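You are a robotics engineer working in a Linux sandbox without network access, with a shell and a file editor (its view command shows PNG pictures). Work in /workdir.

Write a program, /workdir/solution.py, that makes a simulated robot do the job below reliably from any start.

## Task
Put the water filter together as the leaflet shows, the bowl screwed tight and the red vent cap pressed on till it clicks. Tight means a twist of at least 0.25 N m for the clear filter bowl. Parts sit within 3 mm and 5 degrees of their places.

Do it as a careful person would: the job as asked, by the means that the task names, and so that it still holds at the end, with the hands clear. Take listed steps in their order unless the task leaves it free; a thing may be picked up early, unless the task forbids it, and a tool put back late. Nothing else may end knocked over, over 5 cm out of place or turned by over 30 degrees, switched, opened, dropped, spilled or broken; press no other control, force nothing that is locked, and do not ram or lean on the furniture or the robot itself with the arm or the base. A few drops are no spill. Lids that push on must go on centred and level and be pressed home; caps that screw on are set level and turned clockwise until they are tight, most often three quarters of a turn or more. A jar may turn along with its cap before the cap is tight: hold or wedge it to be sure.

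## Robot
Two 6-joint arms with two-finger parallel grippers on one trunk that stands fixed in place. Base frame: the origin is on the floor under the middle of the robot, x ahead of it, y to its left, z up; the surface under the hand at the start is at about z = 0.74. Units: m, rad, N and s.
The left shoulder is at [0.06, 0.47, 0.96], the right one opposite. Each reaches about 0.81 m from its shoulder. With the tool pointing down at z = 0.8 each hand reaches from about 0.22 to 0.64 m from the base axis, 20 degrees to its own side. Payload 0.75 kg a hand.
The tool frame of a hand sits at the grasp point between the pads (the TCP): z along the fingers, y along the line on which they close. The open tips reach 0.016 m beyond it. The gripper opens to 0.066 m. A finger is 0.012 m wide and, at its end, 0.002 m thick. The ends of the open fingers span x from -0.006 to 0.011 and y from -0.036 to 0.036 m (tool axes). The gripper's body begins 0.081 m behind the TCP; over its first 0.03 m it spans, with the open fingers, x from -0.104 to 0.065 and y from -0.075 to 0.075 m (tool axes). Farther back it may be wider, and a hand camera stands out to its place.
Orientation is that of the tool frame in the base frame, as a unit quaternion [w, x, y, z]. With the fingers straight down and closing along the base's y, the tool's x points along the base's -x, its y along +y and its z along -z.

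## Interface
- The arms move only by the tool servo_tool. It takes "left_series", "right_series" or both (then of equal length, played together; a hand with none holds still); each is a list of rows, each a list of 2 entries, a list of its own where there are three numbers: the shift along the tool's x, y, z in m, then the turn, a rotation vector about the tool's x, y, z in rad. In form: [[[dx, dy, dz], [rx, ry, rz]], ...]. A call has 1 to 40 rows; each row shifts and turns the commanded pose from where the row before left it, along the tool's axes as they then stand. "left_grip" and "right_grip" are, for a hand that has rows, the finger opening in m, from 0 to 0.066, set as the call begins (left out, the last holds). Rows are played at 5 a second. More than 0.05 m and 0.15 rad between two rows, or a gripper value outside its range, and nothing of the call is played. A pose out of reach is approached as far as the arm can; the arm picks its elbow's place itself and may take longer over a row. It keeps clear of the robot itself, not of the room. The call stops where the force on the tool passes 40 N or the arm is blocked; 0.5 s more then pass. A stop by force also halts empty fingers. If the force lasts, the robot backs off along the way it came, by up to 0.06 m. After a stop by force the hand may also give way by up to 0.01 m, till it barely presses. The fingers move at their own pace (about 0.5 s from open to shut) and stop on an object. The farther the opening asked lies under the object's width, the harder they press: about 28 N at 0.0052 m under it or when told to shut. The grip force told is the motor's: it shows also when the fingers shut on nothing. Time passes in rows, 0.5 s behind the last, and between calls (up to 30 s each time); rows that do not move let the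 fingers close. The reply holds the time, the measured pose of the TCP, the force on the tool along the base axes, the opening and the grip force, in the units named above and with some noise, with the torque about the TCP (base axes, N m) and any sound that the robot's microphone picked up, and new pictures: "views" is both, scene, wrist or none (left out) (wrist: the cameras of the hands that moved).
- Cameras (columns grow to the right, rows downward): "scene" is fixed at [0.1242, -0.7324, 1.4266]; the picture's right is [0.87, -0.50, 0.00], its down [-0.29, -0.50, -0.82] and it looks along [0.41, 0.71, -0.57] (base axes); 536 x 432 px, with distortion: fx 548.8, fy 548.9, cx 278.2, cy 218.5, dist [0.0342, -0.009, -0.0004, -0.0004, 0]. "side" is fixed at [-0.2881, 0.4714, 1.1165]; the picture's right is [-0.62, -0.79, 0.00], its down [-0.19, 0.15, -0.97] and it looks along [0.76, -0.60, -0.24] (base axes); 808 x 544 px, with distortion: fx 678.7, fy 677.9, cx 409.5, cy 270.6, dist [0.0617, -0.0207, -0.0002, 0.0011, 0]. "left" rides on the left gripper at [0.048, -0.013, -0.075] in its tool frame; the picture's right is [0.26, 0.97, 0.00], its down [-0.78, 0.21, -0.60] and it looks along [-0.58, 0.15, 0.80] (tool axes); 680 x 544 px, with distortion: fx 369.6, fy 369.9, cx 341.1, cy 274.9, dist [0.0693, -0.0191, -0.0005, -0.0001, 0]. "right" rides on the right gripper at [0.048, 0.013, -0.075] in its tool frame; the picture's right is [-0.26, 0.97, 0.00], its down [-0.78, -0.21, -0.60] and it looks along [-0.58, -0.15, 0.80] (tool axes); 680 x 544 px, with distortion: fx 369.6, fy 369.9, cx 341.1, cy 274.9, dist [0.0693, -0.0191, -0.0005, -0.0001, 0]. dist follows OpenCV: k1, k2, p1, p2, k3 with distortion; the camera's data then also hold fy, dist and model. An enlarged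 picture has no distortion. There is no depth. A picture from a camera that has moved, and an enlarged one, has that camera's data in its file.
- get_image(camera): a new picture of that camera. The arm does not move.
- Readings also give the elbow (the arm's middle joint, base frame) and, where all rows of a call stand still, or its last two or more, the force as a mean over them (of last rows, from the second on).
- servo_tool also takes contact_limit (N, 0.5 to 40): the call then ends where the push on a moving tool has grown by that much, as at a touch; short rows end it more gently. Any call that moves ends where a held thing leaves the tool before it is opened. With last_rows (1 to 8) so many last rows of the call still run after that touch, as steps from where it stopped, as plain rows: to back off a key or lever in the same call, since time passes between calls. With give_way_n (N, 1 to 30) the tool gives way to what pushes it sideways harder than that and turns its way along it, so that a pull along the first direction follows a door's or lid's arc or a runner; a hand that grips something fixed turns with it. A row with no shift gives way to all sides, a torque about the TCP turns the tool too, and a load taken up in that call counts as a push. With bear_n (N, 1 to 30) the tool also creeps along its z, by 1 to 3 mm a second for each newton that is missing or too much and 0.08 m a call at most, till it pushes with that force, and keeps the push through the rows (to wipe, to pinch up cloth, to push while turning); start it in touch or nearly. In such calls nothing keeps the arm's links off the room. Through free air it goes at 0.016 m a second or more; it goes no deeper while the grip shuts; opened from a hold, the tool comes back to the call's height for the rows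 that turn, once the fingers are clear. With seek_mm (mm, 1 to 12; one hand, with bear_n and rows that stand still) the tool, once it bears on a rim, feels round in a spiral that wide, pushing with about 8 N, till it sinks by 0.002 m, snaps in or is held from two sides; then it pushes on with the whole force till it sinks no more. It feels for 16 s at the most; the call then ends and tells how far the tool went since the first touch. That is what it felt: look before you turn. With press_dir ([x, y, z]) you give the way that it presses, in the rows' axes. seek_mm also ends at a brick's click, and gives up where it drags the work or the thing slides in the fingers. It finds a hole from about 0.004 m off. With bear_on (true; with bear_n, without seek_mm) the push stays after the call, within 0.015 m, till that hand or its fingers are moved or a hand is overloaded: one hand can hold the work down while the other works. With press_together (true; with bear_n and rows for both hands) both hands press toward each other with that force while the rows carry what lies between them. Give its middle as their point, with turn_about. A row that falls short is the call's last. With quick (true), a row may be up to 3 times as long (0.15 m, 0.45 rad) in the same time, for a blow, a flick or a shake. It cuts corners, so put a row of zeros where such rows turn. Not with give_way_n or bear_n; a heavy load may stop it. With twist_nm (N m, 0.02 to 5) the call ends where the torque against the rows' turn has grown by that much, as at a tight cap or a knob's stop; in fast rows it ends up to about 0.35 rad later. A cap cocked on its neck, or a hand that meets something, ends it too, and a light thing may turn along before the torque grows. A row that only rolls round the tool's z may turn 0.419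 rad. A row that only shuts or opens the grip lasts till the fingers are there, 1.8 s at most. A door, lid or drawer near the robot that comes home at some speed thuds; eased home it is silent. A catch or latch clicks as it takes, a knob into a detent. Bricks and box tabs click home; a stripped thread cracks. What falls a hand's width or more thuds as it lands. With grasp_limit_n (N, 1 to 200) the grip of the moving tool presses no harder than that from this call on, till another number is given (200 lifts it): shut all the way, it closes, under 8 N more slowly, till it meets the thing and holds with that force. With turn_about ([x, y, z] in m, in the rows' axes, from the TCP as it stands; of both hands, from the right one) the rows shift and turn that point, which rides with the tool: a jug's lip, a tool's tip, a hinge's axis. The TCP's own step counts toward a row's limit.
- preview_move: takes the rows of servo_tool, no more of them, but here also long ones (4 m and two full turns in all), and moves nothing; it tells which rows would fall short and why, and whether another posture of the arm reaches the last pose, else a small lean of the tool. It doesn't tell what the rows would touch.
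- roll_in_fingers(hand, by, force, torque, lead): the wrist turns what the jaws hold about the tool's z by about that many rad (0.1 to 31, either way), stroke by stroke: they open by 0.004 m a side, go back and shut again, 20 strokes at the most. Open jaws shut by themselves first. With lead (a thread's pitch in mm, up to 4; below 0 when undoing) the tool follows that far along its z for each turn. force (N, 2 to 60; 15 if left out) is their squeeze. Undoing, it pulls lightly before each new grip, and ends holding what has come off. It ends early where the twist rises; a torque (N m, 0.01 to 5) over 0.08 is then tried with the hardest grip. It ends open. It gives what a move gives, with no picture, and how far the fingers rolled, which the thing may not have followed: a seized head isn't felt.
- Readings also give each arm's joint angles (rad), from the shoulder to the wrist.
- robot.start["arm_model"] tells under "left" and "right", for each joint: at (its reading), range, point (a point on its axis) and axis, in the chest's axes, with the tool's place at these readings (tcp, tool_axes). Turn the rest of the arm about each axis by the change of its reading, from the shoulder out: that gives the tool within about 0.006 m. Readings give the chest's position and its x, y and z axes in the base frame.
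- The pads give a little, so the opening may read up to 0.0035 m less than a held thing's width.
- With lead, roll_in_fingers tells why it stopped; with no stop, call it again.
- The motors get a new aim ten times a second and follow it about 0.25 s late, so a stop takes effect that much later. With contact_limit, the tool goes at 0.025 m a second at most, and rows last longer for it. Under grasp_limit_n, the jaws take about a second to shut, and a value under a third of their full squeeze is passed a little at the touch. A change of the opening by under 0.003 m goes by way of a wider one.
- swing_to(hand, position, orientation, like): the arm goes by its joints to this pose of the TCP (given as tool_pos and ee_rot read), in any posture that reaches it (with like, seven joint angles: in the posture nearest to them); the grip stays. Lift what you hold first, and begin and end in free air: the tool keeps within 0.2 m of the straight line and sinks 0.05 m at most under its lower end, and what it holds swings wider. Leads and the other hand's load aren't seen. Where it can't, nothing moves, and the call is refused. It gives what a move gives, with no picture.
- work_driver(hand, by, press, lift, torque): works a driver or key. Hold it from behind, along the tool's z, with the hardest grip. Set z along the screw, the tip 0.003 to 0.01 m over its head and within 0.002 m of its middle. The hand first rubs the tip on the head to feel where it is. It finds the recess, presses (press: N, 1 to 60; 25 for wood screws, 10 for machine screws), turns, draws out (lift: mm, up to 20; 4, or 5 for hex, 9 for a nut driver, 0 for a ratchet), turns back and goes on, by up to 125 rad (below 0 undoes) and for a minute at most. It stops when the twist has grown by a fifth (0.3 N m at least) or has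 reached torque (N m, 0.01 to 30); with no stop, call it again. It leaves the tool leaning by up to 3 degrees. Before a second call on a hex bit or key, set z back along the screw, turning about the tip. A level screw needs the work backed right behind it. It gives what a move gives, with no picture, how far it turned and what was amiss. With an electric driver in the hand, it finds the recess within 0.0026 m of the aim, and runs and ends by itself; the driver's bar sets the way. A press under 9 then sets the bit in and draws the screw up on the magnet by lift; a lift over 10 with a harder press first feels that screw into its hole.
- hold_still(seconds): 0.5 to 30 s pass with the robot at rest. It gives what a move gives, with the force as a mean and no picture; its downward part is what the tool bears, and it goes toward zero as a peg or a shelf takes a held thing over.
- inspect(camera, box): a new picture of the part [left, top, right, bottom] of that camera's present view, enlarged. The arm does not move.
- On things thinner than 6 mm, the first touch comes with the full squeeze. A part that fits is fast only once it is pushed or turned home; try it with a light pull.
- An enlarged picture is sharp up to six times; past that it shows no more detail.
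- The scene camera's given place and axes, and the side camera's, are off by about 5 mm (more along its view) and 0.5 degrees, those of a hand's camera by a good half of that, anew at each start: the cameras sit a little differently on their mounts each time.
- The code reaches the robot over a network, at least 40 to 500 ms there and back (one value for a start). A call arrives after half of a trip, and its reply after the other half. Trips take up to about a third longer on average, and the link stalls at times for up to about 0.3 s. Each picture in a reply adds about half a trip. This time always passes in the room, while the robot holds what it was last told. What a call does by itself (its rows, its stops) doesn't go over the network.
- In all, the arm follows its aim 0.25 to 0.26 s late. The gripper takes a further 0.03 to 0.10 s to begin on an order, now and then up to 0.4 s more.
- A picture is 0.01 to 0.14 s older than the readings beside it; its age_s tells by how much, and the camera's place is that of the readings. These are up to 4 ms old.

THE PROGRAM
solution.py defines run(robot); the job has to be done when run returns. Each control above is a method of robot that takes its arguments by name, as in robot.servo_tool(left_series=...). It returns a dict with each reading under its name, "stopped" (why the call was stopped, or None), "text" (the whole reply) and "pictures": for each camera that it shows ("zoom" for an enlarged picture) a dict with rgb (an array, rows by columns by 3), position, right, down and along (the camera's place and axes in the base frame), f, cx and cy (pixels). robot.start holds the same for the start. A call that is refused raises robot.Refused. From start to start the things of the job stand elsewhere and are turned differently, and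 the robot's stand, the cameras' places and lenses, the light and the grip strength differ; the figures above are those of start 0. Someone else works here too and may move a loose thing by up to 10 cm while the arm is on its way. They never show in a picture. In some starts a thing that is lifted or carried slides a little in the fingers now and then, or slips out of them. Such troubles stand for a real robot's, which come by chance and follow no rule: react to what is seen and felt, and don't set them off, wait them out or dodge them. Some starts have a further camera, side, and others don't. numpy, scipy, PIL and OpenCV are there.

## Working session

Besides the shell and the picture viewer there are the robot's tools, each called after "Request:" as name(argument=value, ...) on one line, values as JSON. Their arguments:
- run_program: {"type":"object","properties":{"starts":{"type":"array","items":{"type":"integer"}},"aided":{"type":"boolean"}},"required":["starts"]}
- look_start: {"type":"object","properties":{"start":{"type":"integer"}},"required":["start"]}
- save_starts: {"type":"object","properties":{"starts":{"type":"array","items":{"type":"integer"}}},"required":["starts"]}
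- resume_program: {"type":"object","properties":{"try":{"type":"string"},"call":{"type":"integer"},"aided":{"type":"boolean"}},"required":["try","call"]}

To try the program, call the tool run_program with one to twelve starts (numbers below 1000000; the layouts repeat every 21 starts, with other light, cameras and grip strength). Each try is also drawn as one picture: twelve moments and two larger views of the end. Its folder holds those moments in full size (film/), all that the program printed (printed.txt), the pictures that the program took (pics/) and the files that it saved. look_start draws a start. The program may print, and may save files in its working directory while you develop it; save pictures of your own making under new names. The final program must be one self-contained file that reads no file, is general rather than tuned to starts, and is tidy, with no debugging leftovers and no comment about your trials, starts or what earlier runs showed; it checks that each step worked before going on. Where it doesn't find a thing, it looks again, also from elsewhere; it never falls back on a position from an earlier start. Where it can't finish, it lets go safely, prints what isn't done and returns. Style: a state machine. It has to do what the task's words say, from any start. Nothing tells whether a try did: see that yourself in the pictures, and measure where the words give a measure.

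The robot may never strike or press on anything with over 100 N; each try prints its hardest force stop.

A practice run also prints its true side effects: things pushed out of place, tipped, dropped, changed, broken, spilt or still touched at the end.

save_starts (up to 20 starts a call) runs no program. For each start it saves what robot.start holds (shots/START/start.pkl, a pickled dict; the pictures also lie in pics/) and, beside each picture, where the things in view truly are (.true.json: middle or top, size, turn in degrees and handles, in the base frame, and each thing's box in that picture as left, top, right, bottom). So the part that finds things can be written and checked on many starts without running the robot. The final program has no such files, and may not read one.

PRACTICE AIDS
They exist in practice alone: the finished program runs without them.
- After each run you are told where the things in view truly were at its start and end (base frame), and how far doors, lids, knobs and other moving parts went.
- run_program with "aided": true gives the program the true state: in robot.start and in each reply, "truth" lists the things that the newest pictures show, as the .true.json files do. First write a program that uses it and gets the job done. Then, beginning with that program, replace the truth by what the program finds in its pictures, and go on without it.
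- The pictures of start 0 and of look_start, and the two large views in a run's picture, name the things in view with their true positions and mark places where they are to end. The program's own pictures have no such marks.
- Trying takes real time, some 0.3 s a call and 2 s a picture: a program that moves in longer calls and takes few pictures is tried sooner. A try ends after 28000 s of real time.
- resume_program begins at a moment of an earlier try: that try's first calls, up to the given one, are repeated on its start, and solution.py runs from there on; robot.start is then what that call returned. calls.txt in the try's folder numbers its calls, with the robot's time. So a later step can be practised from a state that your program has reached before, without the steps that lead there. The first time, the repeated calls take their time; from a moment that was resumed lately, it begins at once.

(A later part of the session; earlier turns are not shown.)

```bash
cd /workdir; ls -la . src runs; cat src/1_base.py
```

```text
.:
total 96
drwxr-xr-x  8 agent agent 4096 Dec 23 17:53 .
drwxr-xr-x 22 root  root  4096 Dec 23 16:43 ..
-rw-r--r--  1 agent agent 4897 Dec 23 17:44 ba.py
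-rw-r--r--  1 agent agent 1661 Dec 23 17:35 dev.py
-rw-r--r--  1 agent agent 2171 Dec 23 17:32 exp1.py
-rw-r--r--  1 agent agent  699 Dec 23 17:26 mont.py
drwxr-xr-x  2 agent agent 4096 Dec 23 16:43 pics
drwxr-xr-x  5 agent agent 4096 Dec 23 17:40 runs
drwxr-xr-x 42 agent agent 4096 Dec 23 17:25 shots
-rw-r--r--  1 agent agent 3395 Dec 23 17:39 solution.py
drwxr-xr-x  2 agent agent 4096 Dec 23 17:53 src
drwxr-xr-x  3 agent agent 4096 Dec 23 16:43 start0
-rw-r--r--  1 agent agent  955 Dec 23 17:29 t1.py
-rw-r--r--  1 agent agent 1280 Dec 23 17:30 t2.py
-rw-r--r--  1 agent agent  752 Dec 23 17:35 t3.py
-rw-r--r--  1 agent agent 1450 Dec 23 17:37 t4.py
-rw-r--r--  1 agent agent 2434 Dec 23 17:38 t5.py
-rw-r--r--  1 agent agent 2476 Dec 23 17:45 t6.py
-rw-r--r--  1 agent agent 2187 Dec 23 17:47 t7.py
-rw-r--r--  1 agent agent 1417 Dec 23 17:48 t8.py
-rw-r--r--  1 agent agent 1137 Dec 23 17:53 t9.py
drwxr-xr-x  2 agent agent 4096 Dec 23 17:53 tmp

runs:
total 20
drwxr-xr-x 5 agent agent 4096 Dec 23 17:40 .
drwxr-xr-x 8 agent agent 4096 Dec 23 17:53 ..
drwxr-xr-x 4 agent agent 4096 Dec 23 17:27 003_start0
drwxr-xr-x 4 agent agent 4096 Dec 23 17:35 004_start1
drwxr-xr-x 4 agent agent 4096 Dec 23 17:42 005_start1

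src:
total 72
drwxr-xr-x 2 agent agent  4096 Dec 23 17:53 .
drwxr-xr-x 8 agent agent  4096 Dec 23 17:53 ..
-rw-r--r-- 1 agent agent  6463 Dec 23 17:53 1_base.py
-rw-r--r-- 1 agent agent 12461 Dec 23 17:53 2_vision.py
-rw-r--r-- 1 agent agent 13952 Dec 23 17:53 3_scene.py
-rw-r--r-- 1 agent agent  8938 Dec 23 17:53 4_arm.py
-rw-r--r-- 1 agent agent 10686 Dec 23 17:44 v0.py
"""Assemble the water filter: seal ring, yellow and green cartridge, bowl, vent cap.

Outlines of the parts are fitted to the pictures. Every fit refines one joint estimate of where
the parts are and of how far the arms and cameras lie from their readings. A state machine picks
each part with a leaning hand, aligns it over the filter head, fits it and checks the result.
"""
from dataclasses import dataclass

import cv2
import numpy as np
from scipy.spatial import ConvexHull
from scipy.spatial.transform import Rotation

MM = 0.001
DEG = np.pi / 180
UP = np.array([0.0, 0.0, 1.0])
TABLE_Z = 0.74
WIDE_OPEN = 0.066
HANDS = ("left", "right")


# ---------------------------------------------------------------- geometry

def norm(vector):
    return float(np.linalg.norm(vector))


def unit(vector):
    return np.asarray(vector, float) / max(norm(vector), 1e-12)


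def wrap(angle):
    return (angle + np.pi) % (2 * np.pi) - np.pi


def ramp(value, low, high):
    return np.clip((value - low) / (high - low), 0.0, 1.0)


def heading(azimuth):
    return np.array([np.cos(azimuth), np.sin(azimuth), 0.0])


def turn(vector):
    return cv2.Rodrigues(np.asarray(vector, float))[0]


def turn_vector(matrix):
    return Rotation.from_matrix(matrix).as_rotvec()


def turn_between(first, second):
    """The shortest rotation that takes one unit vector to another."""
    axis = np.cross(first, second)
    return turn(unit(axis) * np.arctan2(norm(axis), first @ second))


def pose(rotation=None, position=(0.0, 0.0, 0.0)):
    result = np.eye(4)
    if rotation is not None:
        result[:3, :3] = rotation
    result[:3, 3] = position
    return result


def nudge(vector):
    """The pose given by a rotation vector followed by a shift."""
    return pose(turn(vector[:3]), vector[3:6])


def about(point, rotation):
    return pose(rotation, point - rotation @ point)


def shifted(frame, shift):
    return pose(frame[:3, :3], frame[:3, 3] + shift)


def inverse(frame):
    return pose(frame[:3, :3].T, -frame[:3, :3].T @ frame[:3, 3])


def apply(frame, points):
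    return points @ frame[:3, :3].T + frame[:3, 3]


def tilt_of(frame):
    return float(np.arccos(np.clip(frame[2, 2], -1.0, 1.0)))


def lathe(profile, count=60):
    """Points of a round body, from (radius, height) pairs in mm."""
    angle = np.linspace(0, 2 * np.pi, count, endpoint=False)
    return MM * np.concatenate([np.column_stack([r * np.cos(angle), r * np.sin(angle), np.full(count, z)])
                                for r, z in profile])


def block(size, middle, radius=0.0):
    """Points of a box with rounded edges, from sizes in mm."""
    ball = np.zeros((1, 3))
    if radius:
        ball = radius * lathe([(np.cos(e), np.sin(e)) for e in np.linspace(-1.5, 1.5, 7)], 12)
    signs = np.array([[x, y, z] for x in (-1, 1) for y in (-1, 1) for z in (-1, 1)])
    corners = MM * (signs * (np.array(size) / 2 - radius) + middle)
    return (corners[:, None] + ball).reshape(-1, 3)


# ---------------------------------------------------------------- shapes

class Piece:
    """A convex piece of a thing. Its colour lies inside its outline, or outside if it is a hole."""

    def __init__(self, points, colour=None, hole=False, solid=True):
        self.points, self.colour, self.hole = points, colour, hole
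        self.planes = None
        if solid and not hole:
            self.planes = np.unique(ConvexHull(points).equations.round(7), axis=0)

    def hides(self, eye, points):
        """Whether the piece lies between the eye and each point, all in its own frame."""
        start = self.planes[:, :3] @ eye + self.planes[:, 3] + 0.4 * MM
        rate = (points - eye) @ self.planes[:, :3].T
        crossing = -start / np.where(np.abs(rate) < 1e-12, 1e-12, rate)
        enters = np.where(rate < 0, crossing, 0.0).max(1)
        leaves = np.where(rate >= 0, crossing, 1.0).min(1)
        return enters < np.minimum(leaves, 1.0)


@dataclass
class Shape:
    """A thing that stands on its origin, with z up its axis."""
    title: str
    colour: str
    radius: float
    height: float
    pieces: list


def cartridge(title, colour, height):
    profile = [(20.75, 0), (22, 1.25), (22, height - 1.25), (20.75, height)]
    return Shape(title, colour, 22 * MM, height * MM, [Piece(lathe(profile), colour)])


def finger(side, opening, whole):
    """The tip of a finger in the tool frame, or all of it."""
    sections = [(16.5, -1.6, 8.4, 0.0, 1.7), (-12.0, -11.3, 14.8, 2.5, 11.8)]
    if whole:
        sections += [(-45.0, -23.0, 23.0, 2.5, 24.0), (-68.0, -23.0, 23.0, 2.5, 28.0)]
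    return MM * np.array([[x, side * (opening / MM / 2 + y), z] for z, x0, x1, y0, y1 in sections
                          for x in (x0, x1) for y in (y0, y1)])


BLOCK_TOP = 29.4 * MM
NECK_TOP = 52.6 * MM
TUBE_TOP = 136.7 * MM
GLASS_TOP = 108.4 * MM
LEAFLET_WIDTH, LEAFLET_LEAN = 0.42, 0.152

SHAPES = {
    "head": Shape("filter head", "blue", 62 * MM, TUBE_TOP, [
        Piece(block((74.4, 99.3, 29.4), (0, 0, 14.7), 3.6), "blue"),
        Piece(lathe([(24.8, 29.4), (25.25, 40), (25.25, 50.4), (23.5, 52.6)]), "blue"),
        Piece(lathe([(5.03, 52.6), (5.03, 135.1), (3.4, 136.7)], 36), "white"),
        Piece(block((122, 24, 4), (0, 0, 2))),
        Piece(block((14, 186, 16), (0, 0, 13)))]),
    "ring": Shape("black seal ring", "black", 29.5 * MM, 8 * MM, [
        Piece(lathe([(29.2, 0), (29.46, 0.3), (29.46, 7.6), (29.2, 7.9)]), "black", solid=False),
        Piece(lathe([(25.76, 0.4)]), "black", hole=True),
        Piece(lathe([(25.76, 7.5)]), "black", hole=True)]),
    "yellow": cartridge("yellow softener cartridge", "yellow", 48),
    "green": cartridge("green carbon cartridge", "green", 32),
    "bowl": Shape("clear filter bowl", "blue", 29.3 * MM, 118.5 * MM, [
        Piece(lathe([(29.7, 0), (30.05, 1), (30.05, 14), (29.7, 15.1)]), "blue"),
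        Piece(lathe([(29.2, 15.1)]), "blue", hole=True),
        Piece(lathe([(29.2, 15.1), (29.2, 105.8), (26.6, 108.4)]), "glass"),
        Piece(lathe([(4.2, 108.4), (4.2, 117.8), (3.5, 118.5)], 36), "steel")]),
    "cap": Shape("red vent cap", "red", 9.2 * MM, 17 * MM, [
        Piece(lathe([(9.0, 0), (9.25, 1), (9.25, 12.5), (9.0, 14.5), (7.5, 16.8)], 48), "red")]),
    "leaflet": Shape("leaflet", "white", 0.21, 0.265, [
        Piece(MM * np.array([[x, y, z] for y in (-210, 210) for x, z in ((0, 0), (4, 0), (152, 265), (156, 265))]))]),
}
PARTS = ("ring", "yellow", "green", "bowl", "cap")
```

```bash
cd /workdir; cat src/2_vision.py
```

```text
# ---------------------------------------------------------------- pictures

TABLE_TINT = np.array([0.07, -0.13])
WORK_AREA = (0.22, 0.80, -0.56, 0.56)


def sample(image, pixels):
    grid = np.ascontiguousarray(pixels.reshape(len(pixels), -1, 2), np.float32)
    values = cv2.remap(image, grid, None, cv2.INTER_LINEAR, borderMode=cv2.BORDER_REPLICATE)
    return values.reshape(pixels.shape[:-1] + image.shape[2:])


def table_grid(step, area=WORK_AREA):
    x, y = np.meshgrid(np.arange(area[0], area[1], step), np.arange(area[2], area[3], step), indexing="ij")
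    return np.column_stack([x.ravel(), y.ravel(), np.full(x.size, TABLE_Z)])


class View:
    """A picture with its camera, and the camera's colour cast taken out."""

    def __init__(self, camera, picture, cast=None):
        self.camera = camera
        self.rgb = np.asarray(picture["rgb"], np.float32)
        self.size = np.array(self.rgb.shape[1::-1])
        u, _, vt = np.linalg.svd(np.column_stack([picture[key] for key in ("right", "down", "along")]))
        self.read_pose = pose(u @ vt, picture["position"])
        self.focal = np.array([picture["f"], picture.get("fy", picture["f"])], float)
        self.centre = np.array([picture["cx"], picture["cy"]], float)
        self.dist = np.asarray(picture.get("dist", np.zeros(5)), float)
        self.white = max(float(np.percentile(self.rgb[::4, ::4].max(2), 80)), 60.0)
        self.maps = {}
        self.cast = np.zeros(2)
        self.cast = self.table_cast() if cast is None else cast

    def table_cast(self):
        pixels = self.pixels(apply(inverse(self.read_pose), table_grid(0.01, (0.28, 0.58, -0.4, 0.4))))
        colours = sample(self.rgb, pixels)[self.contains(pixels)]
        colours = colours[colours.max(1) > 0.55 * self.white]
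        if len(colours) < 50:
            return np.zeros(2)
        return np.clip(np.median(np.column_stack(self.tint(colours)), axis=0) - TABLE_TINT, -0.12, 0.12)

    def pixels(self, points):
        """Project points that are given in the camera's frame."""
        depth = np.maximum(points[..., 2], 0.005)
        x, y = points[..., 0] / depth, points[..., 1] / depth
        k1, k2, p1, p2, k3 = self.dist
        r2 = np.minimum(x * x + y * y, 2.0)
        scale = 1 + r2 * (k1 + r2 * (k2 + r2 * k3))
        u = x * scale + 2 * p1 * x * y + p2 * (r2 + 2 * x * x)
        v = y * scale + p1 * (r2 + 2 * y * y) + 2 * p2 * x * y
        return np.stack([u, v], -1) * self.focal + self.centre

    def contains(self, pixels, margin=0.0):
        return ((pixels >= margin) & (pixels <= self.size - 1 - margin)).all(-1)

    def tint(self, rgb):
        """Red and blue against green, as logarithms."""
        logs = np.log(np.maximum(rgb, 0.0) + 6.0)
        return logs[..., 0] - logs[..., 1] - self.cast[0], logs[..., 2] - logs[..., 1] - self.cast[1]

    def likeness(self, colour, rgb):
        red, blue = self.tint(rgb)
        light = rgb.max(-1) / self.white
        if colour == "blue":
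            return ramp(blue - 0.5 * red, 0.17, 0.31)
        if colour == "yellow":
            return ramp(-blue, 0.35, 0.6) * ramp(red, -0.05, 0.1) * ramp(-red, -0.7, -0.5)
        if colour == "green":
            return ramp(-red - np.maximum(blue, 0), 0.1, 0.25) * ramp(-blue, -0.1, 0.0)
        if colour == "red":
            return ramp(red, 0.36, 0.58) * ramp(blue, -0.7, -0.5)
        if colour == "table":
            return ramp(-np.hypot(red - TABLE_TINT[0], blue - TABLE_TINT[1]), -0.095, -0.05)
        grey = ramp(-np.hypot(red, blue), -0.45, -0.3)
        if colour == "black":
            return ramp(-light, -0.42, -0.3) * grey
        return ramp(light, 0.35, 0.5) * grey

    def colour_map(self, colour):
        if colour not in self.maps:
            smooth = cv2.GaussianBlur(self.rgb, (0, 0), 2.0 if colour == "table" else 0.6)
            self.maps[colour] = self.likeness(colour, smooth).astype(np.float32)
        return self.maps[colour]


@dataclass
class Outline:
    """Samples along the visible outline of a piece, with outward normals in the picture."""
    colour: str
    points: np.ndarray
    pixels: np.ndarray
    normals: np.ndarray


def hull(points):
    """The convex outline of points in a camera's frame: their order, and their directions."""
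    flat = points[:, :2] / np.maximum(points[:, 2:], 0.005)
    order = cv2.convexHull((flat * 1000).astype(np.float32), returnPoints=False)[:, 0]
    return order, flat[order]


def depth_within(polygon, flat):
    edge = np.roll(polygon, -1, 0) - polygon
    length = np.linalg.norm(edge, axis=1)
    real = length > 1e-6
    inward = np.column_stack([-edge[real, 1], edge[real, 0]]) / length[real, None]
    return (flat @ inward.T - (polygon[real] * inward).sum(1)).min(1)


def trace_piece(view, piece, placed):
    order, flat = hull(apply(placed, piece.points))
    order, flat = np.append(order, order[0]), np.vstack([flat, flat[:1]])
    along = np.append(0, np.cumsum(np.linalg.norm(np.diff(flat, axis=0), axis=1))) * view.focal[0]
    count = int(np.clip(along[-1] / 4.0, 30, 300))
    at = (np.arange(count) + 0.5) * along[-1] / count
    index = np.searchsorted(along, at) - 1
    share = (at - along[index]) / (along[index + 1] - along[index])
    step = piece.points[order[index + 1]] - piece.points[order[index]]
    points = piece.points[order[index]] + share[:, None] * step
    pixels = view.pixels(apply(placed, points))
    tangent = view.pixels(apply(placed, points + 0.01 * step)) - pixels
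    tangent /= np.linalg.norm(tangent, axis=1, keepdims=True) + 1e-12
    return points, pixels, tangent[:, ::-1] * ([-1, 1] if piece.hole else [1, -1])


def trace(view, pieces, placed, others=(), masks=()):
    """The visible outlines of pieces. Others are (piece, pose) pairs that may hide them; masks always do."""
    around = [(piece, placed) for piece in pieces] + list(others)
    hulls = [hull(apply(frame, piece.points))[1] for piece, frame in around]
    outlines = []
    for piece in pieces:
        if piece.colour is None or apply(placed, piece.points)[:, 2].min() < 0.01:
            continue
        points, pixels, normals = trace_piece(view, piece, placed)
        seen = apply(placed, points)
        flat = seen[:, :2] / seen[:, 2:]
        keep = view.contains(pixels, 5)
        for mask in masks:
            keep &= depth_within(mask, flat) * view.focal[0] < -3
        for (other, frame), polygon in zip(around, hulls):
            own = other in pieces
            if other is piece or not keep.any() or (other.colour == "glass" and not own and piece.colour == "yellow"):
                continue
            inside = depth_within(polygon, flat) * view.focal[0]
            if other.hole:
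                if piece.hole and own:
                    keep &= inside > 0
            elif other.colour == piece.colour and not (own and piece.hole):
                keep &= inside < -2
            elif other.planes is not None and (inside > 0).any():
                back = inverse(frame)
                keep &= ~other.hides(back[:3, 3], apply(back, seen))
        if keep.sum() >= 3:
            outlines.append(Outline(piece.colour, points[keep], pixels[keep], normals[keep]))
    return outlines


def find_edges(view, outline, reach):
    """For each sample, how far along its normal the colour ends, and how clearly."""
    step = max(0.5, reach / 16)
    span = int(reach / step) + int(np.ceil(4.0 / step)) + 1
    offsets = np.arange(-span, span + 1) * step
    normals = outline.normals[:, None, None]
    grid = (outline.pixels[:, None, None] + offsets[:, None, None] * normals
            + np.array([-1.3, 0, 1.3])[:, None] * normals[..., ::-1] * [1, -1])
    kernel = cv2.getGaussianKernel(9, max(0.7 / step, 0.6))
    profile = cv2.sepFilter2D(sample(view.rgb, grid).mean(2), -1, kernel, np.ones(1), borderType=cv2.BORDER_REPLICATE)
    slope = np.linalg.norm(np.gradient(profile, axis=1), axis=2) / step
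    gap = max(round(2.5 / step), 1)
    if outline.colour == "glass":
        red, blue = view.tint(profile)
        quality = ramp(np.roll(blue - red, gap, 1) - np.roll(blue - red, -gap, 1), 0.005, 0.04) * slope / (slope + 2)
        quality *= 1 - np.roll(view.likeness("blue", profile), gap, 1)
    elif outline.colour == "steel":
        quality = slope / (slope + 8)
    else:
        like = view.likeness(outline.colour, profile)
        beyond = np.roll(like, -gap, 1) * (0.4 if outline.colour == "white" else 1.0)
        quality = np.roll(like, gap, 1) * (1 - beyond) * slope / (slope + 4)
    quality *= (slope >= np.roll(slope, 1, 1)) & (slope > np.roll(slope, -1, 1)) & (np.abs(offsets) <= reach)
    best = (quality * np.exp(-0.7 * (offsets / reach) ** 2)).argmax(1).clip(1, len(offsets) - 2)
    rows = np.arange(len(best))
    before, peak, after = (slope[rows, best + k] for k in (-1, 0, 1))
    fraction = 0.5 * (before - after) / np.minimum(before - 2 * peak + after, -1e-6)
    weight = quality[rows, best]
    return offsets[best] + step * fraction.clip(-0.5, 0.5), np.where(weight > 0.2, weight, 0.0)


def best_shift(view, outlines, reach):
    """The shift in the picture that lays the outlines best round their colours."""
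    steps = np.linspace(-reach, reach, 2 * int(min(reach / 1.5, 25)) + 1)
    shifts = np.stack(np.meshgrid(steps, steps), -1).reshape(-1, 1, 2)
    gap = max(steps[1] - steps[0], 2.0)
    score = -0.5 * np.linalg.norm(shifts[:, 0], axis=1) / reach
    for outline in outlines:
        if outline.colour not in ("white", "glass", "steel"):
            image = view.colour_map(outline.colour)
            inner = sample(image, outline.pixels - gap * outline.normals + shifts)
            outer = sample(image, outline.pixels + gap * outline.normals + shifts)
            score += (inner * (1 - outer)).sum(1)
    return shifts[score.argmax(), 0]


@dataclass
class Fit:
    change: np.ndarray
    covariance: np.ndarray
    support: float
    count: int
    surprise: float


def slopes(function, at):
    value = function(at)
    return value, np.stack([(function(at + 1e-6 * e) - value) / 1e-6 for e in np.eye(len(at))], -1)


def fit_outline(view, outlines_at, placed, prior):
    """Refine a body's pose in the camera's frame. The change and its prior are in the body's frame."""
    change = np.zeros(6)
    outlines = outlines_at(placed)
    if sum(len(o.points) for o in outlines) < 12:
        return None
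    points = np.concatenate([o.points for o in outlines])
    _, motion = slopes(lambda c: view.pixels(apply(placed @ nudge(c), points)), change)
    mean = motion.mean(0)
    spread = np.sqrt(np.trace(mean @ prior @ mean.T))
    if spread > 2.5:
        shift = best_shift(view, outlines, min(3 * spread + 3, 150))
        change = prior @ mean.T @ np.linalg.solve(mean @ prior @ mean.T + np.eye(2), shift)
    widest = np.sqrt(np.einsum("nij,jk,nik->n", motion, prior, motion).max())
    size = np.ptp(np.concatenate([o.pixels for o in outlines]), axis=0).max()
    first = np.clip(min(2.5 * widest, 0.15 * size), 3, 30)
    information = np.linalg.inv(prior)
    for reach in np.append(np.geomspace(first, 2.5, 3 + int(first / 5)), 2.5):
        outlines = outlines_at(placed @ nudge(change))
        if not outlines:
            return None
        points, pixels, normals = (np.concatenate([getattr(o, key) for o in outlines])
                                   for key in ("points", "pixels", "normals"))
        offset, weight = np.concatenate([find_edges(view, o, reach) for o in outlines], axis=1)
        edges = pixels + offset[:, None] * normals
        miss, jacobian = slopes(lambda c: ((view.pixels(apply(placed @ nudge(c), points)) - edges) * normals).sum(1), change)
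        step = np.zeros(6)
        for scale in np.geomspace(reach, max(reach / 3, 1.0), 6):
            trust = weight / (1 + ((miss + jacobian @ step) / scale) ** 2) ** 2 / scale ** 2
            total = jacobian.T @ (jacobian * trust[:, None]) + information
            step = -np.linalg.solve(total, jacobian.T @ (trust * miss) + information @ change)
        change = change + step
    good = (weight > 0) & (np.abs(miss + jacobian @ step) < 1.3)
    plain = np.concatenate([np.full(len(o.points), o.colour not in ("glass", "steel")) for o in outlines])
    counted = good | plain if plain.sum() >= 12 else np.ones(len(good), bool)
    return Fit(change, np.linalg.inv(total), good.sum() / counted.sum(), int(good.sum()),
               float(np.sqrt(change @ information @ change)))
```

```bash
cd /workdir; cat src/3_scene.py
```

```text
# ---------------------------------------------------------------- what is where

ON_TABLE = np.array([0.001, 0.001, 1e-4, 0.008, 0.008, 0.0001])
IN_HAND = np.array([0.04, 0.04, 1e-4, 0.002, 0.002, 0.002])
FIT_NOISE = np.array([0.002, 0.002, 0.002, 0.00015, 0.00015, 0.00015])


class Scene:
    """One Gaussian estimate of the things' poses and of the errors of the arms and cameras.

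    Each block of six numbers is a small rotation and shift, or six joint offsets.
    """

    def __init__(self, arms):
        self.arms = arms
        sigmas = {}
        for hand in HANDS:
            sigmas[hand, "base"] = [0.010] * 3 + [0.006] * 3
            sigmas[hand, "joints"] = [0.012] * 3 + [0.03] * 3
            sigmas[hand, "mount"] = [0.015] * 3 + [0.003] * 3
            sigmas[hand, "fingers"] = [0.004] * 3 + [0.002, 0.002, 0.003]
        for camera in ("scene", "side"):
            sigmas[camera, "mount"] = [0.007] * 3 + [0.004, 0.004, 0.008]
        for name in SHAPES:
            sigmas[name] = ON_TABLE
        self.blocks = {key: np.arange(6 * i, 6 * i + 6) for i, key in enumerate(sigmas)}
        self.state = np.zeros(6 * len(sigmas))
        self.covariance = np.diag(np.concatenate(list(sigmas.values())) ** 2)
        self.anchors = {}

    def put(self, name, frame, sigma, parent=None):
        """Start a thing's estimate afresh: in the room, on another thing or in a hand."""
        index = self.blocks[name]
        self.anchors[name] = parent, frame
        self.state[index] = 0.0
        self.covariance[index, :] = self.covariance[:, index] = 0.0
        self.covariance[index, index] = np.square(sigma)

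    def forget(self, name):
        self.anchors.pop(name, None)

    def loosen(self, key, sigma):
        index = self.blocks[key]
        self.covariance[index, index] += np.square(sigma)

    def parent(self, name):
        return self.anchors[name][0]

    def local(self, name):
        return self.anchors[name][1] @ nudge(self.state[self.blocks[name]])

    def arm_error(self, hand, joints, state):
        error = about(np.array([0.5, 0.0, 0.8]), turn(state[self.blocks[hand, "base"]][:3]))
        error[:3, 3] += state[self.blocks[hand, "base"]][3:]
        _, points, axes = self.arms[hand].chain(joints)
        for point, axis, offset in zip(points, axes, state[self.blocks[hand, "joints"]]):
            error = error @ about(point, turn(axis * offset))
        return error

    def camera_pose(self, view, state=None):
        state = self.state if state is None else state
        mounted = view.read_pose @ nudge(state[self.blocks[view.camera, "mount"]])
        if view.camera in HANDS:
            return self.arm_error(view.camera, self.arms[view.camera].joints, state) @ mounted
        return mounted

    def tool_error(self, hand, state):
        camera = self.arms[hand].camera
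        return (camera @ nudge(state[self.blocks[hand, "mount"]]) @ inverse(camera)
                @ nudge(state[self.blocks[hand, "fingers"]]))

    def pose_of(self, name, state=None):
        """The true pose of a thing, or of a hand's tool."""
        state = self.state if state is None else state
        if name in HANDS:
            arm = self.arms[name]
            return self.arm_error(name, arm.joints, state) @ arm.tool @ self.tool_error(name, state)
        parent, frame = self.anchors[name]
        frame = frame @ nudge(state[self.blocks[name]])
        return frame if parent is None else self.pose_of(parent, state) @ frame

    def reading_for(self, hand, goal, near):
        """The joint angles that read so when the tool is truly at the goal, or None."""
        joints = near
        tool_error = inverse(self.tool_error(hand, self.state))
        for _ in range(3):
            joints = self.arms[hand].solve(inverse(self.arm_error(hand, joints, self.state)) @ goal @ tool_error, near)
        return joints

    def relative(self, view, name, state):
        """The pose of a thing in the frame of the camera that took the view."""
        hand = view.camera
        if hand in HANDS and (name == hand or (name not in HANDS and self.parent(name) == hand)):
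            tool = inverse(self.arms[hand].camera) @ nudge(state[self.blocks[hand, "fingers"]])
            return tool if name == hand else tool @ self.anchors[name][1] @ nudge(state[self.blocks[name]])
        return inverse(self.camera_pose(view, state)) @ self.pose_of(name, state)

    def involved(self, view, name):
        owners = {view.camera}
        while name is not None:
            owners.add(name)
            name = None if name in HANDS else self.parent(name)
        return np.concatenate([index for key, index in self.blocks.items() if key in owners or key[0] in owners])

    def finger_masks(self, view):
        if view.camera not in HANDS:
            return []
        tool = self.relative(view, view.camera, self.state)
        gap = self.arms[view.camera].opening
        return [hull(apply(tool, finger(side, gap, True)))[1] for side in (-1, 1)]

    def surroundings(self, view, name):
        others = []
        for other in self.anchors:
            if other != name:
                frame = self.relative(view, other, self.state)
                others += [(piece, frame) for piece in SHAPES[other].pieces
                           if apply(frame, piece.points)[:, 2].min() > 0.005]
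        return others

    def measure(self, view, name, pieces=None):
        """Fit a thing's outline in a view. Returns the fit, and what accept() needs, or None."""
        index = self.involved(view, name)
        placed = self.relative(view, name, self.state)
        back = inverse(placed)

        def moved(values):
            state = self.state.copy()
            state[index] = values
            step = back @ self.relative(view, name, state)
            skew = (step - step.T) / 2
            return np.array([skew[2, 1], skew[0, 2], skew[1, 0], *step[:3, 3]])

        pieces = pieces or SHAPES[name].pieces
        others, masks = [], []
        if name not in HANDS:
            others, masks = self.surroundings(view, name), self.finger_masks(view)
        if not trace(view, pieces, placed, others, masks):
            return None
        link = slopes(moved, self.state[index])[1]
        prior = link @ self.covariance[np.ix_(index, index)] @ link.T + np.diag(FIT_NOISE ** 2)
        if name not in HANDS and self.parent(name) != view.camera:
            shake = slopes(lambda c: apply(back @ nudge(c), placed[:3, 3]), np.zeros(6))[1]
            prior[3:, 3:] += shake @ np.diag([0.0008 ** 2] * 3 + [0.0002 ** 2] * 3) @ shake.T
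        fit = fit_outline(view, lambda frame: trace(view, pieces, frame, others, masks), placed, prior)
        return fit and (fit, self.covariance[:, index] @ link.T @ np.linalg.inv(prior), prior)

    def accept(self, fit, gain, prior):
        self.state += gain @ fit.change
        self.covariance -= gain @ (prior - fit.covariance) @ gain.T
        self.covariance = (self.covariance + self.covariance.T) / 2

    def observe(self, view, name, support=0.6, pieces=None):
        """Take in a view of a thing, if its outline is there as expected."""
        result = self.measure(view, name, pieces)
        if result and result[0].support >= support and result[0].count >= 14 and result[0].surprise < 5.5:
            self.accept(*result)
            return True
        return False

    def observe_fingers(self, view):
        tips = [Piece(finger(side, self.arms[view.camera].opening, False), "black") for side in (-1, 1)]
        return self.observe(view, view.camera, 0.35, tips)


def probe_points(name, places, eye):
    """For a thing stood at each place: points that show its colour, and points just clear of it."""
    shape = SHAPES[name]
    toward = (eye - places) * [1, 1, 0]
    toward /= np.linalg.norm(toward, axis=1, keepdims=True) + 1e-9
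    r, h = shape.radius / MM, shape.height / MM

    def arc(radius, height, first, last, count):
        return [(radius * np.cos(a), radius * np.sin(a), height) for a in np.linspace(first, last, count) * DEG]

    if name == "head":
        inner = arc(33, 26, 0, 330, 12) + arc(33, 8, -60, 60, 3) + arc(20, 48, -90, 90, 5)
        outer = arc(80, 0, -75, 75, 6) + arc(75, 30, 90, 270, 8)
    elif name == "ring":
        inner = arc(27.6, 4, 0, 340, 18)
        outer = arc(39, 0, -75, 75, 6) + arc(39, 8, 105, 255, 6) + arc(12, 4, 0, 300, 6)
    elif name == "bowl":
        inner = arc(29.5, 7, -70, 70, 9)
        outer = arc(38, 0, -90, 90, 7) + arc(29, 32, -50, 50, 5)
    else:
        inner = arc(0.7 * r, 0.2 * h, -90, 90, 5) + arc(0.7 * r, 0.85 * h, 0, 300, 6)
        outer = arc(r + 7, 0, -90, 90, 5) + arc(r + 7, h, 90, 270, 5)
    axes = np.stack([toward, np.cross(UP, toward), np.broadcast_to(UP, toward.shape)], 1)
    return [places[:, None] + MM * np.array(points) @ axes for points in (inner, outer)]


def likely_places(scene, view, name):
    """The places on the table where a view most looks like the thing standing upright."""
    image = view.colour_map(SHAPES[name].colour).copy()
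    covers = scene.finger_masks(view)
    for other in {"leaflet", "head"} & set(scene.anchors) - {name}:
        if other == "leaflet" or name == "bowl":
            frame = scene.relative(view, other, scene.state)
            covers += [hull(apply(frame, piece.points))[1] for piece in SHAPES[other].pieces]
    for polygon in covers:
        corners = view.pixels(np.column_stack([polygon, np.ones(len(polygon))]))
        cv2.fillConvexPoly(image, corners.clip(-30000, 30000).astype(np.int32), 0.0)
    camera = scene.camera_pose(view)
    places = table_grid(0.006 if name == "head" else 0.0035)
    places = places[view.contains(view.pixels(apply(inverse(camera), places)))]
    if not len(places):
        return []
    scores = []
    for some in np.array_split(places, len(places) // 10000 + 1):
        inner, outer = (view.pixels(apply(inverse(camera), points)) for points in probe_points(name, some, camera[:3, 3]))
        scores.append((sample(image, inner) * view.contains(inner)).mean(1) - sample(image, outer).mean(1))
    score = np.concatenate(scores)
    found = []
    while len(found) < 4 and score.max() > 0.3:
        found.append((float(score.max()), places[score.argmax()]))
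        score[np.linalg.norm(places - found[-1][1], axis=1) < 0.03] = 0.0
    return found


def stands_free(scene, name, place):
    """Whether a thing could stand at a place, given the leaflet and the head."""
    if "leaflet" in scene.anchors:
        x, y, _ = apply(inverse(scene.pose_of("leaflet")), place)
        if x > 0 and abs(y) < LEAFLET_WIDTH / 2:
            return False
    if name != "head" and "head" in scene.anchors:
        return norm(place - scene.pose_of("head")[:3, 3]) > 0.03 + SHAPES[name].radius
    return True


def find_upright(scene, views, name):
    """Look for a thing anywhere on the table, and take it into the scene if its outline fits."""
    scene.forget(name)
    trials = []
    for view in views:
        for score, place in likely_places(scene, view, name):
            if not stands_free(scene, name, place):
                continue
            for yaw in np.arange(-75, 90, 30) * DEG if name == "head" else [0.0]:
                sigma = np.array([1e-4, 1e-4, 0.25, 0.006, 0.006, 1e-4]) if name == "head" else ON_TABLE * [1, 1, 1, 0.4, 0.4, 1]
                scene.put(name, pose(turn(yaw * UP), place), sigma)
                result = scene.measure(view, name)
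                if result and result[0].support > 0.55 and result[0].count >= 14:
                    trials.append((result[0].support + score, view, scene.local(name), sigma))
                scene.forget(name)
    if not trials:
        return False
    _, view, frame, sigma = max(trials, key=lambda trial: trial[0])
    scene.put(name, frame, sigma)
    result = scene.measure(view, name)
    scene.loosen(name, [0, 0, 0, 0.05, 0.05, 0])
    scene.put(name, frame @ nudge(result[0].change * [0, 0, 1, 1, 1, 0]), sigma * [1, 1, 0.3, 6, 6, 1])
    return scene.observe(view, name, 0.5) or scene.forget(name) or False


def find_leaflet(scene, views):
    """Place the leaflet so that the table's colour ends at its foot and sides, in all views."""
    across = np.linspace(-0.2, 0.2, 15)
    slope = np.array([LEAFLET_LEAN, 0, SHAPES["leaflet"].height])
    face = np.array([share * slope + [0, y, 0] for share in (0.02, 0.05, 0.2, 0.5) for y in across])
    clear = np.array([[x, y, 0] for x in (-0.008, -0.02) for y in across]
                     + [share * slope + [0, y, 0] for share in (0.0, 0.05, 0.1, 0.2) for y in (-0.222, 0.222, -0.235, 0.235)])

    def scores(options):
        cos, sin = np.cos(options[:, 2:]), np.sin(options[:, 2:])
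        total = np.zeros(len(options))
        for view in views:
            back = inverse(scene.camera_pose(view))
            light = 1 - view.colour_map("black")
            image = (2 * view.colour_map("table") - 1) * light
            for points, sign in ((face, -1), (clear, 1)):
                x, y, z = points.T
                room = np.stack([options[:, :1] + cos * x - sin * y, options[:, 1:2] + sin * x + cos * y,
                                 np.broadcast_to(TABLE_Z + z, (len(options), len(z)))], -1)
                pixels = view.pixels(apply(back, room))
                total += sign * (sample(image, pixels) * view.contains(pixels)).mean(1)
        return total

    def lattice(*axes):
        return np.stack(np.meshgrid(*axes), -1).reshape(-1, 3)

    options = lattice(np.arange(0.42, 0.8, 0.015), np.arange(-0.5, 0.51, 0.04), np.arange(-72, 73, 6) * DEG)
    best = options[scores(options).argmax()]
    for size in (1.0, 0.4):
        steps = np.linspace(-size, size, 11)
        options = best + lattice(0.02 * steps, 0.05 * steps, 6 * DEG * steps)
        best = options[scores(options).argmax()]
    scene.put("leaflet", pose(turn(best[2] * UP), [best[0], best[1], TABLE_Z]), ON_TABLE)
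```

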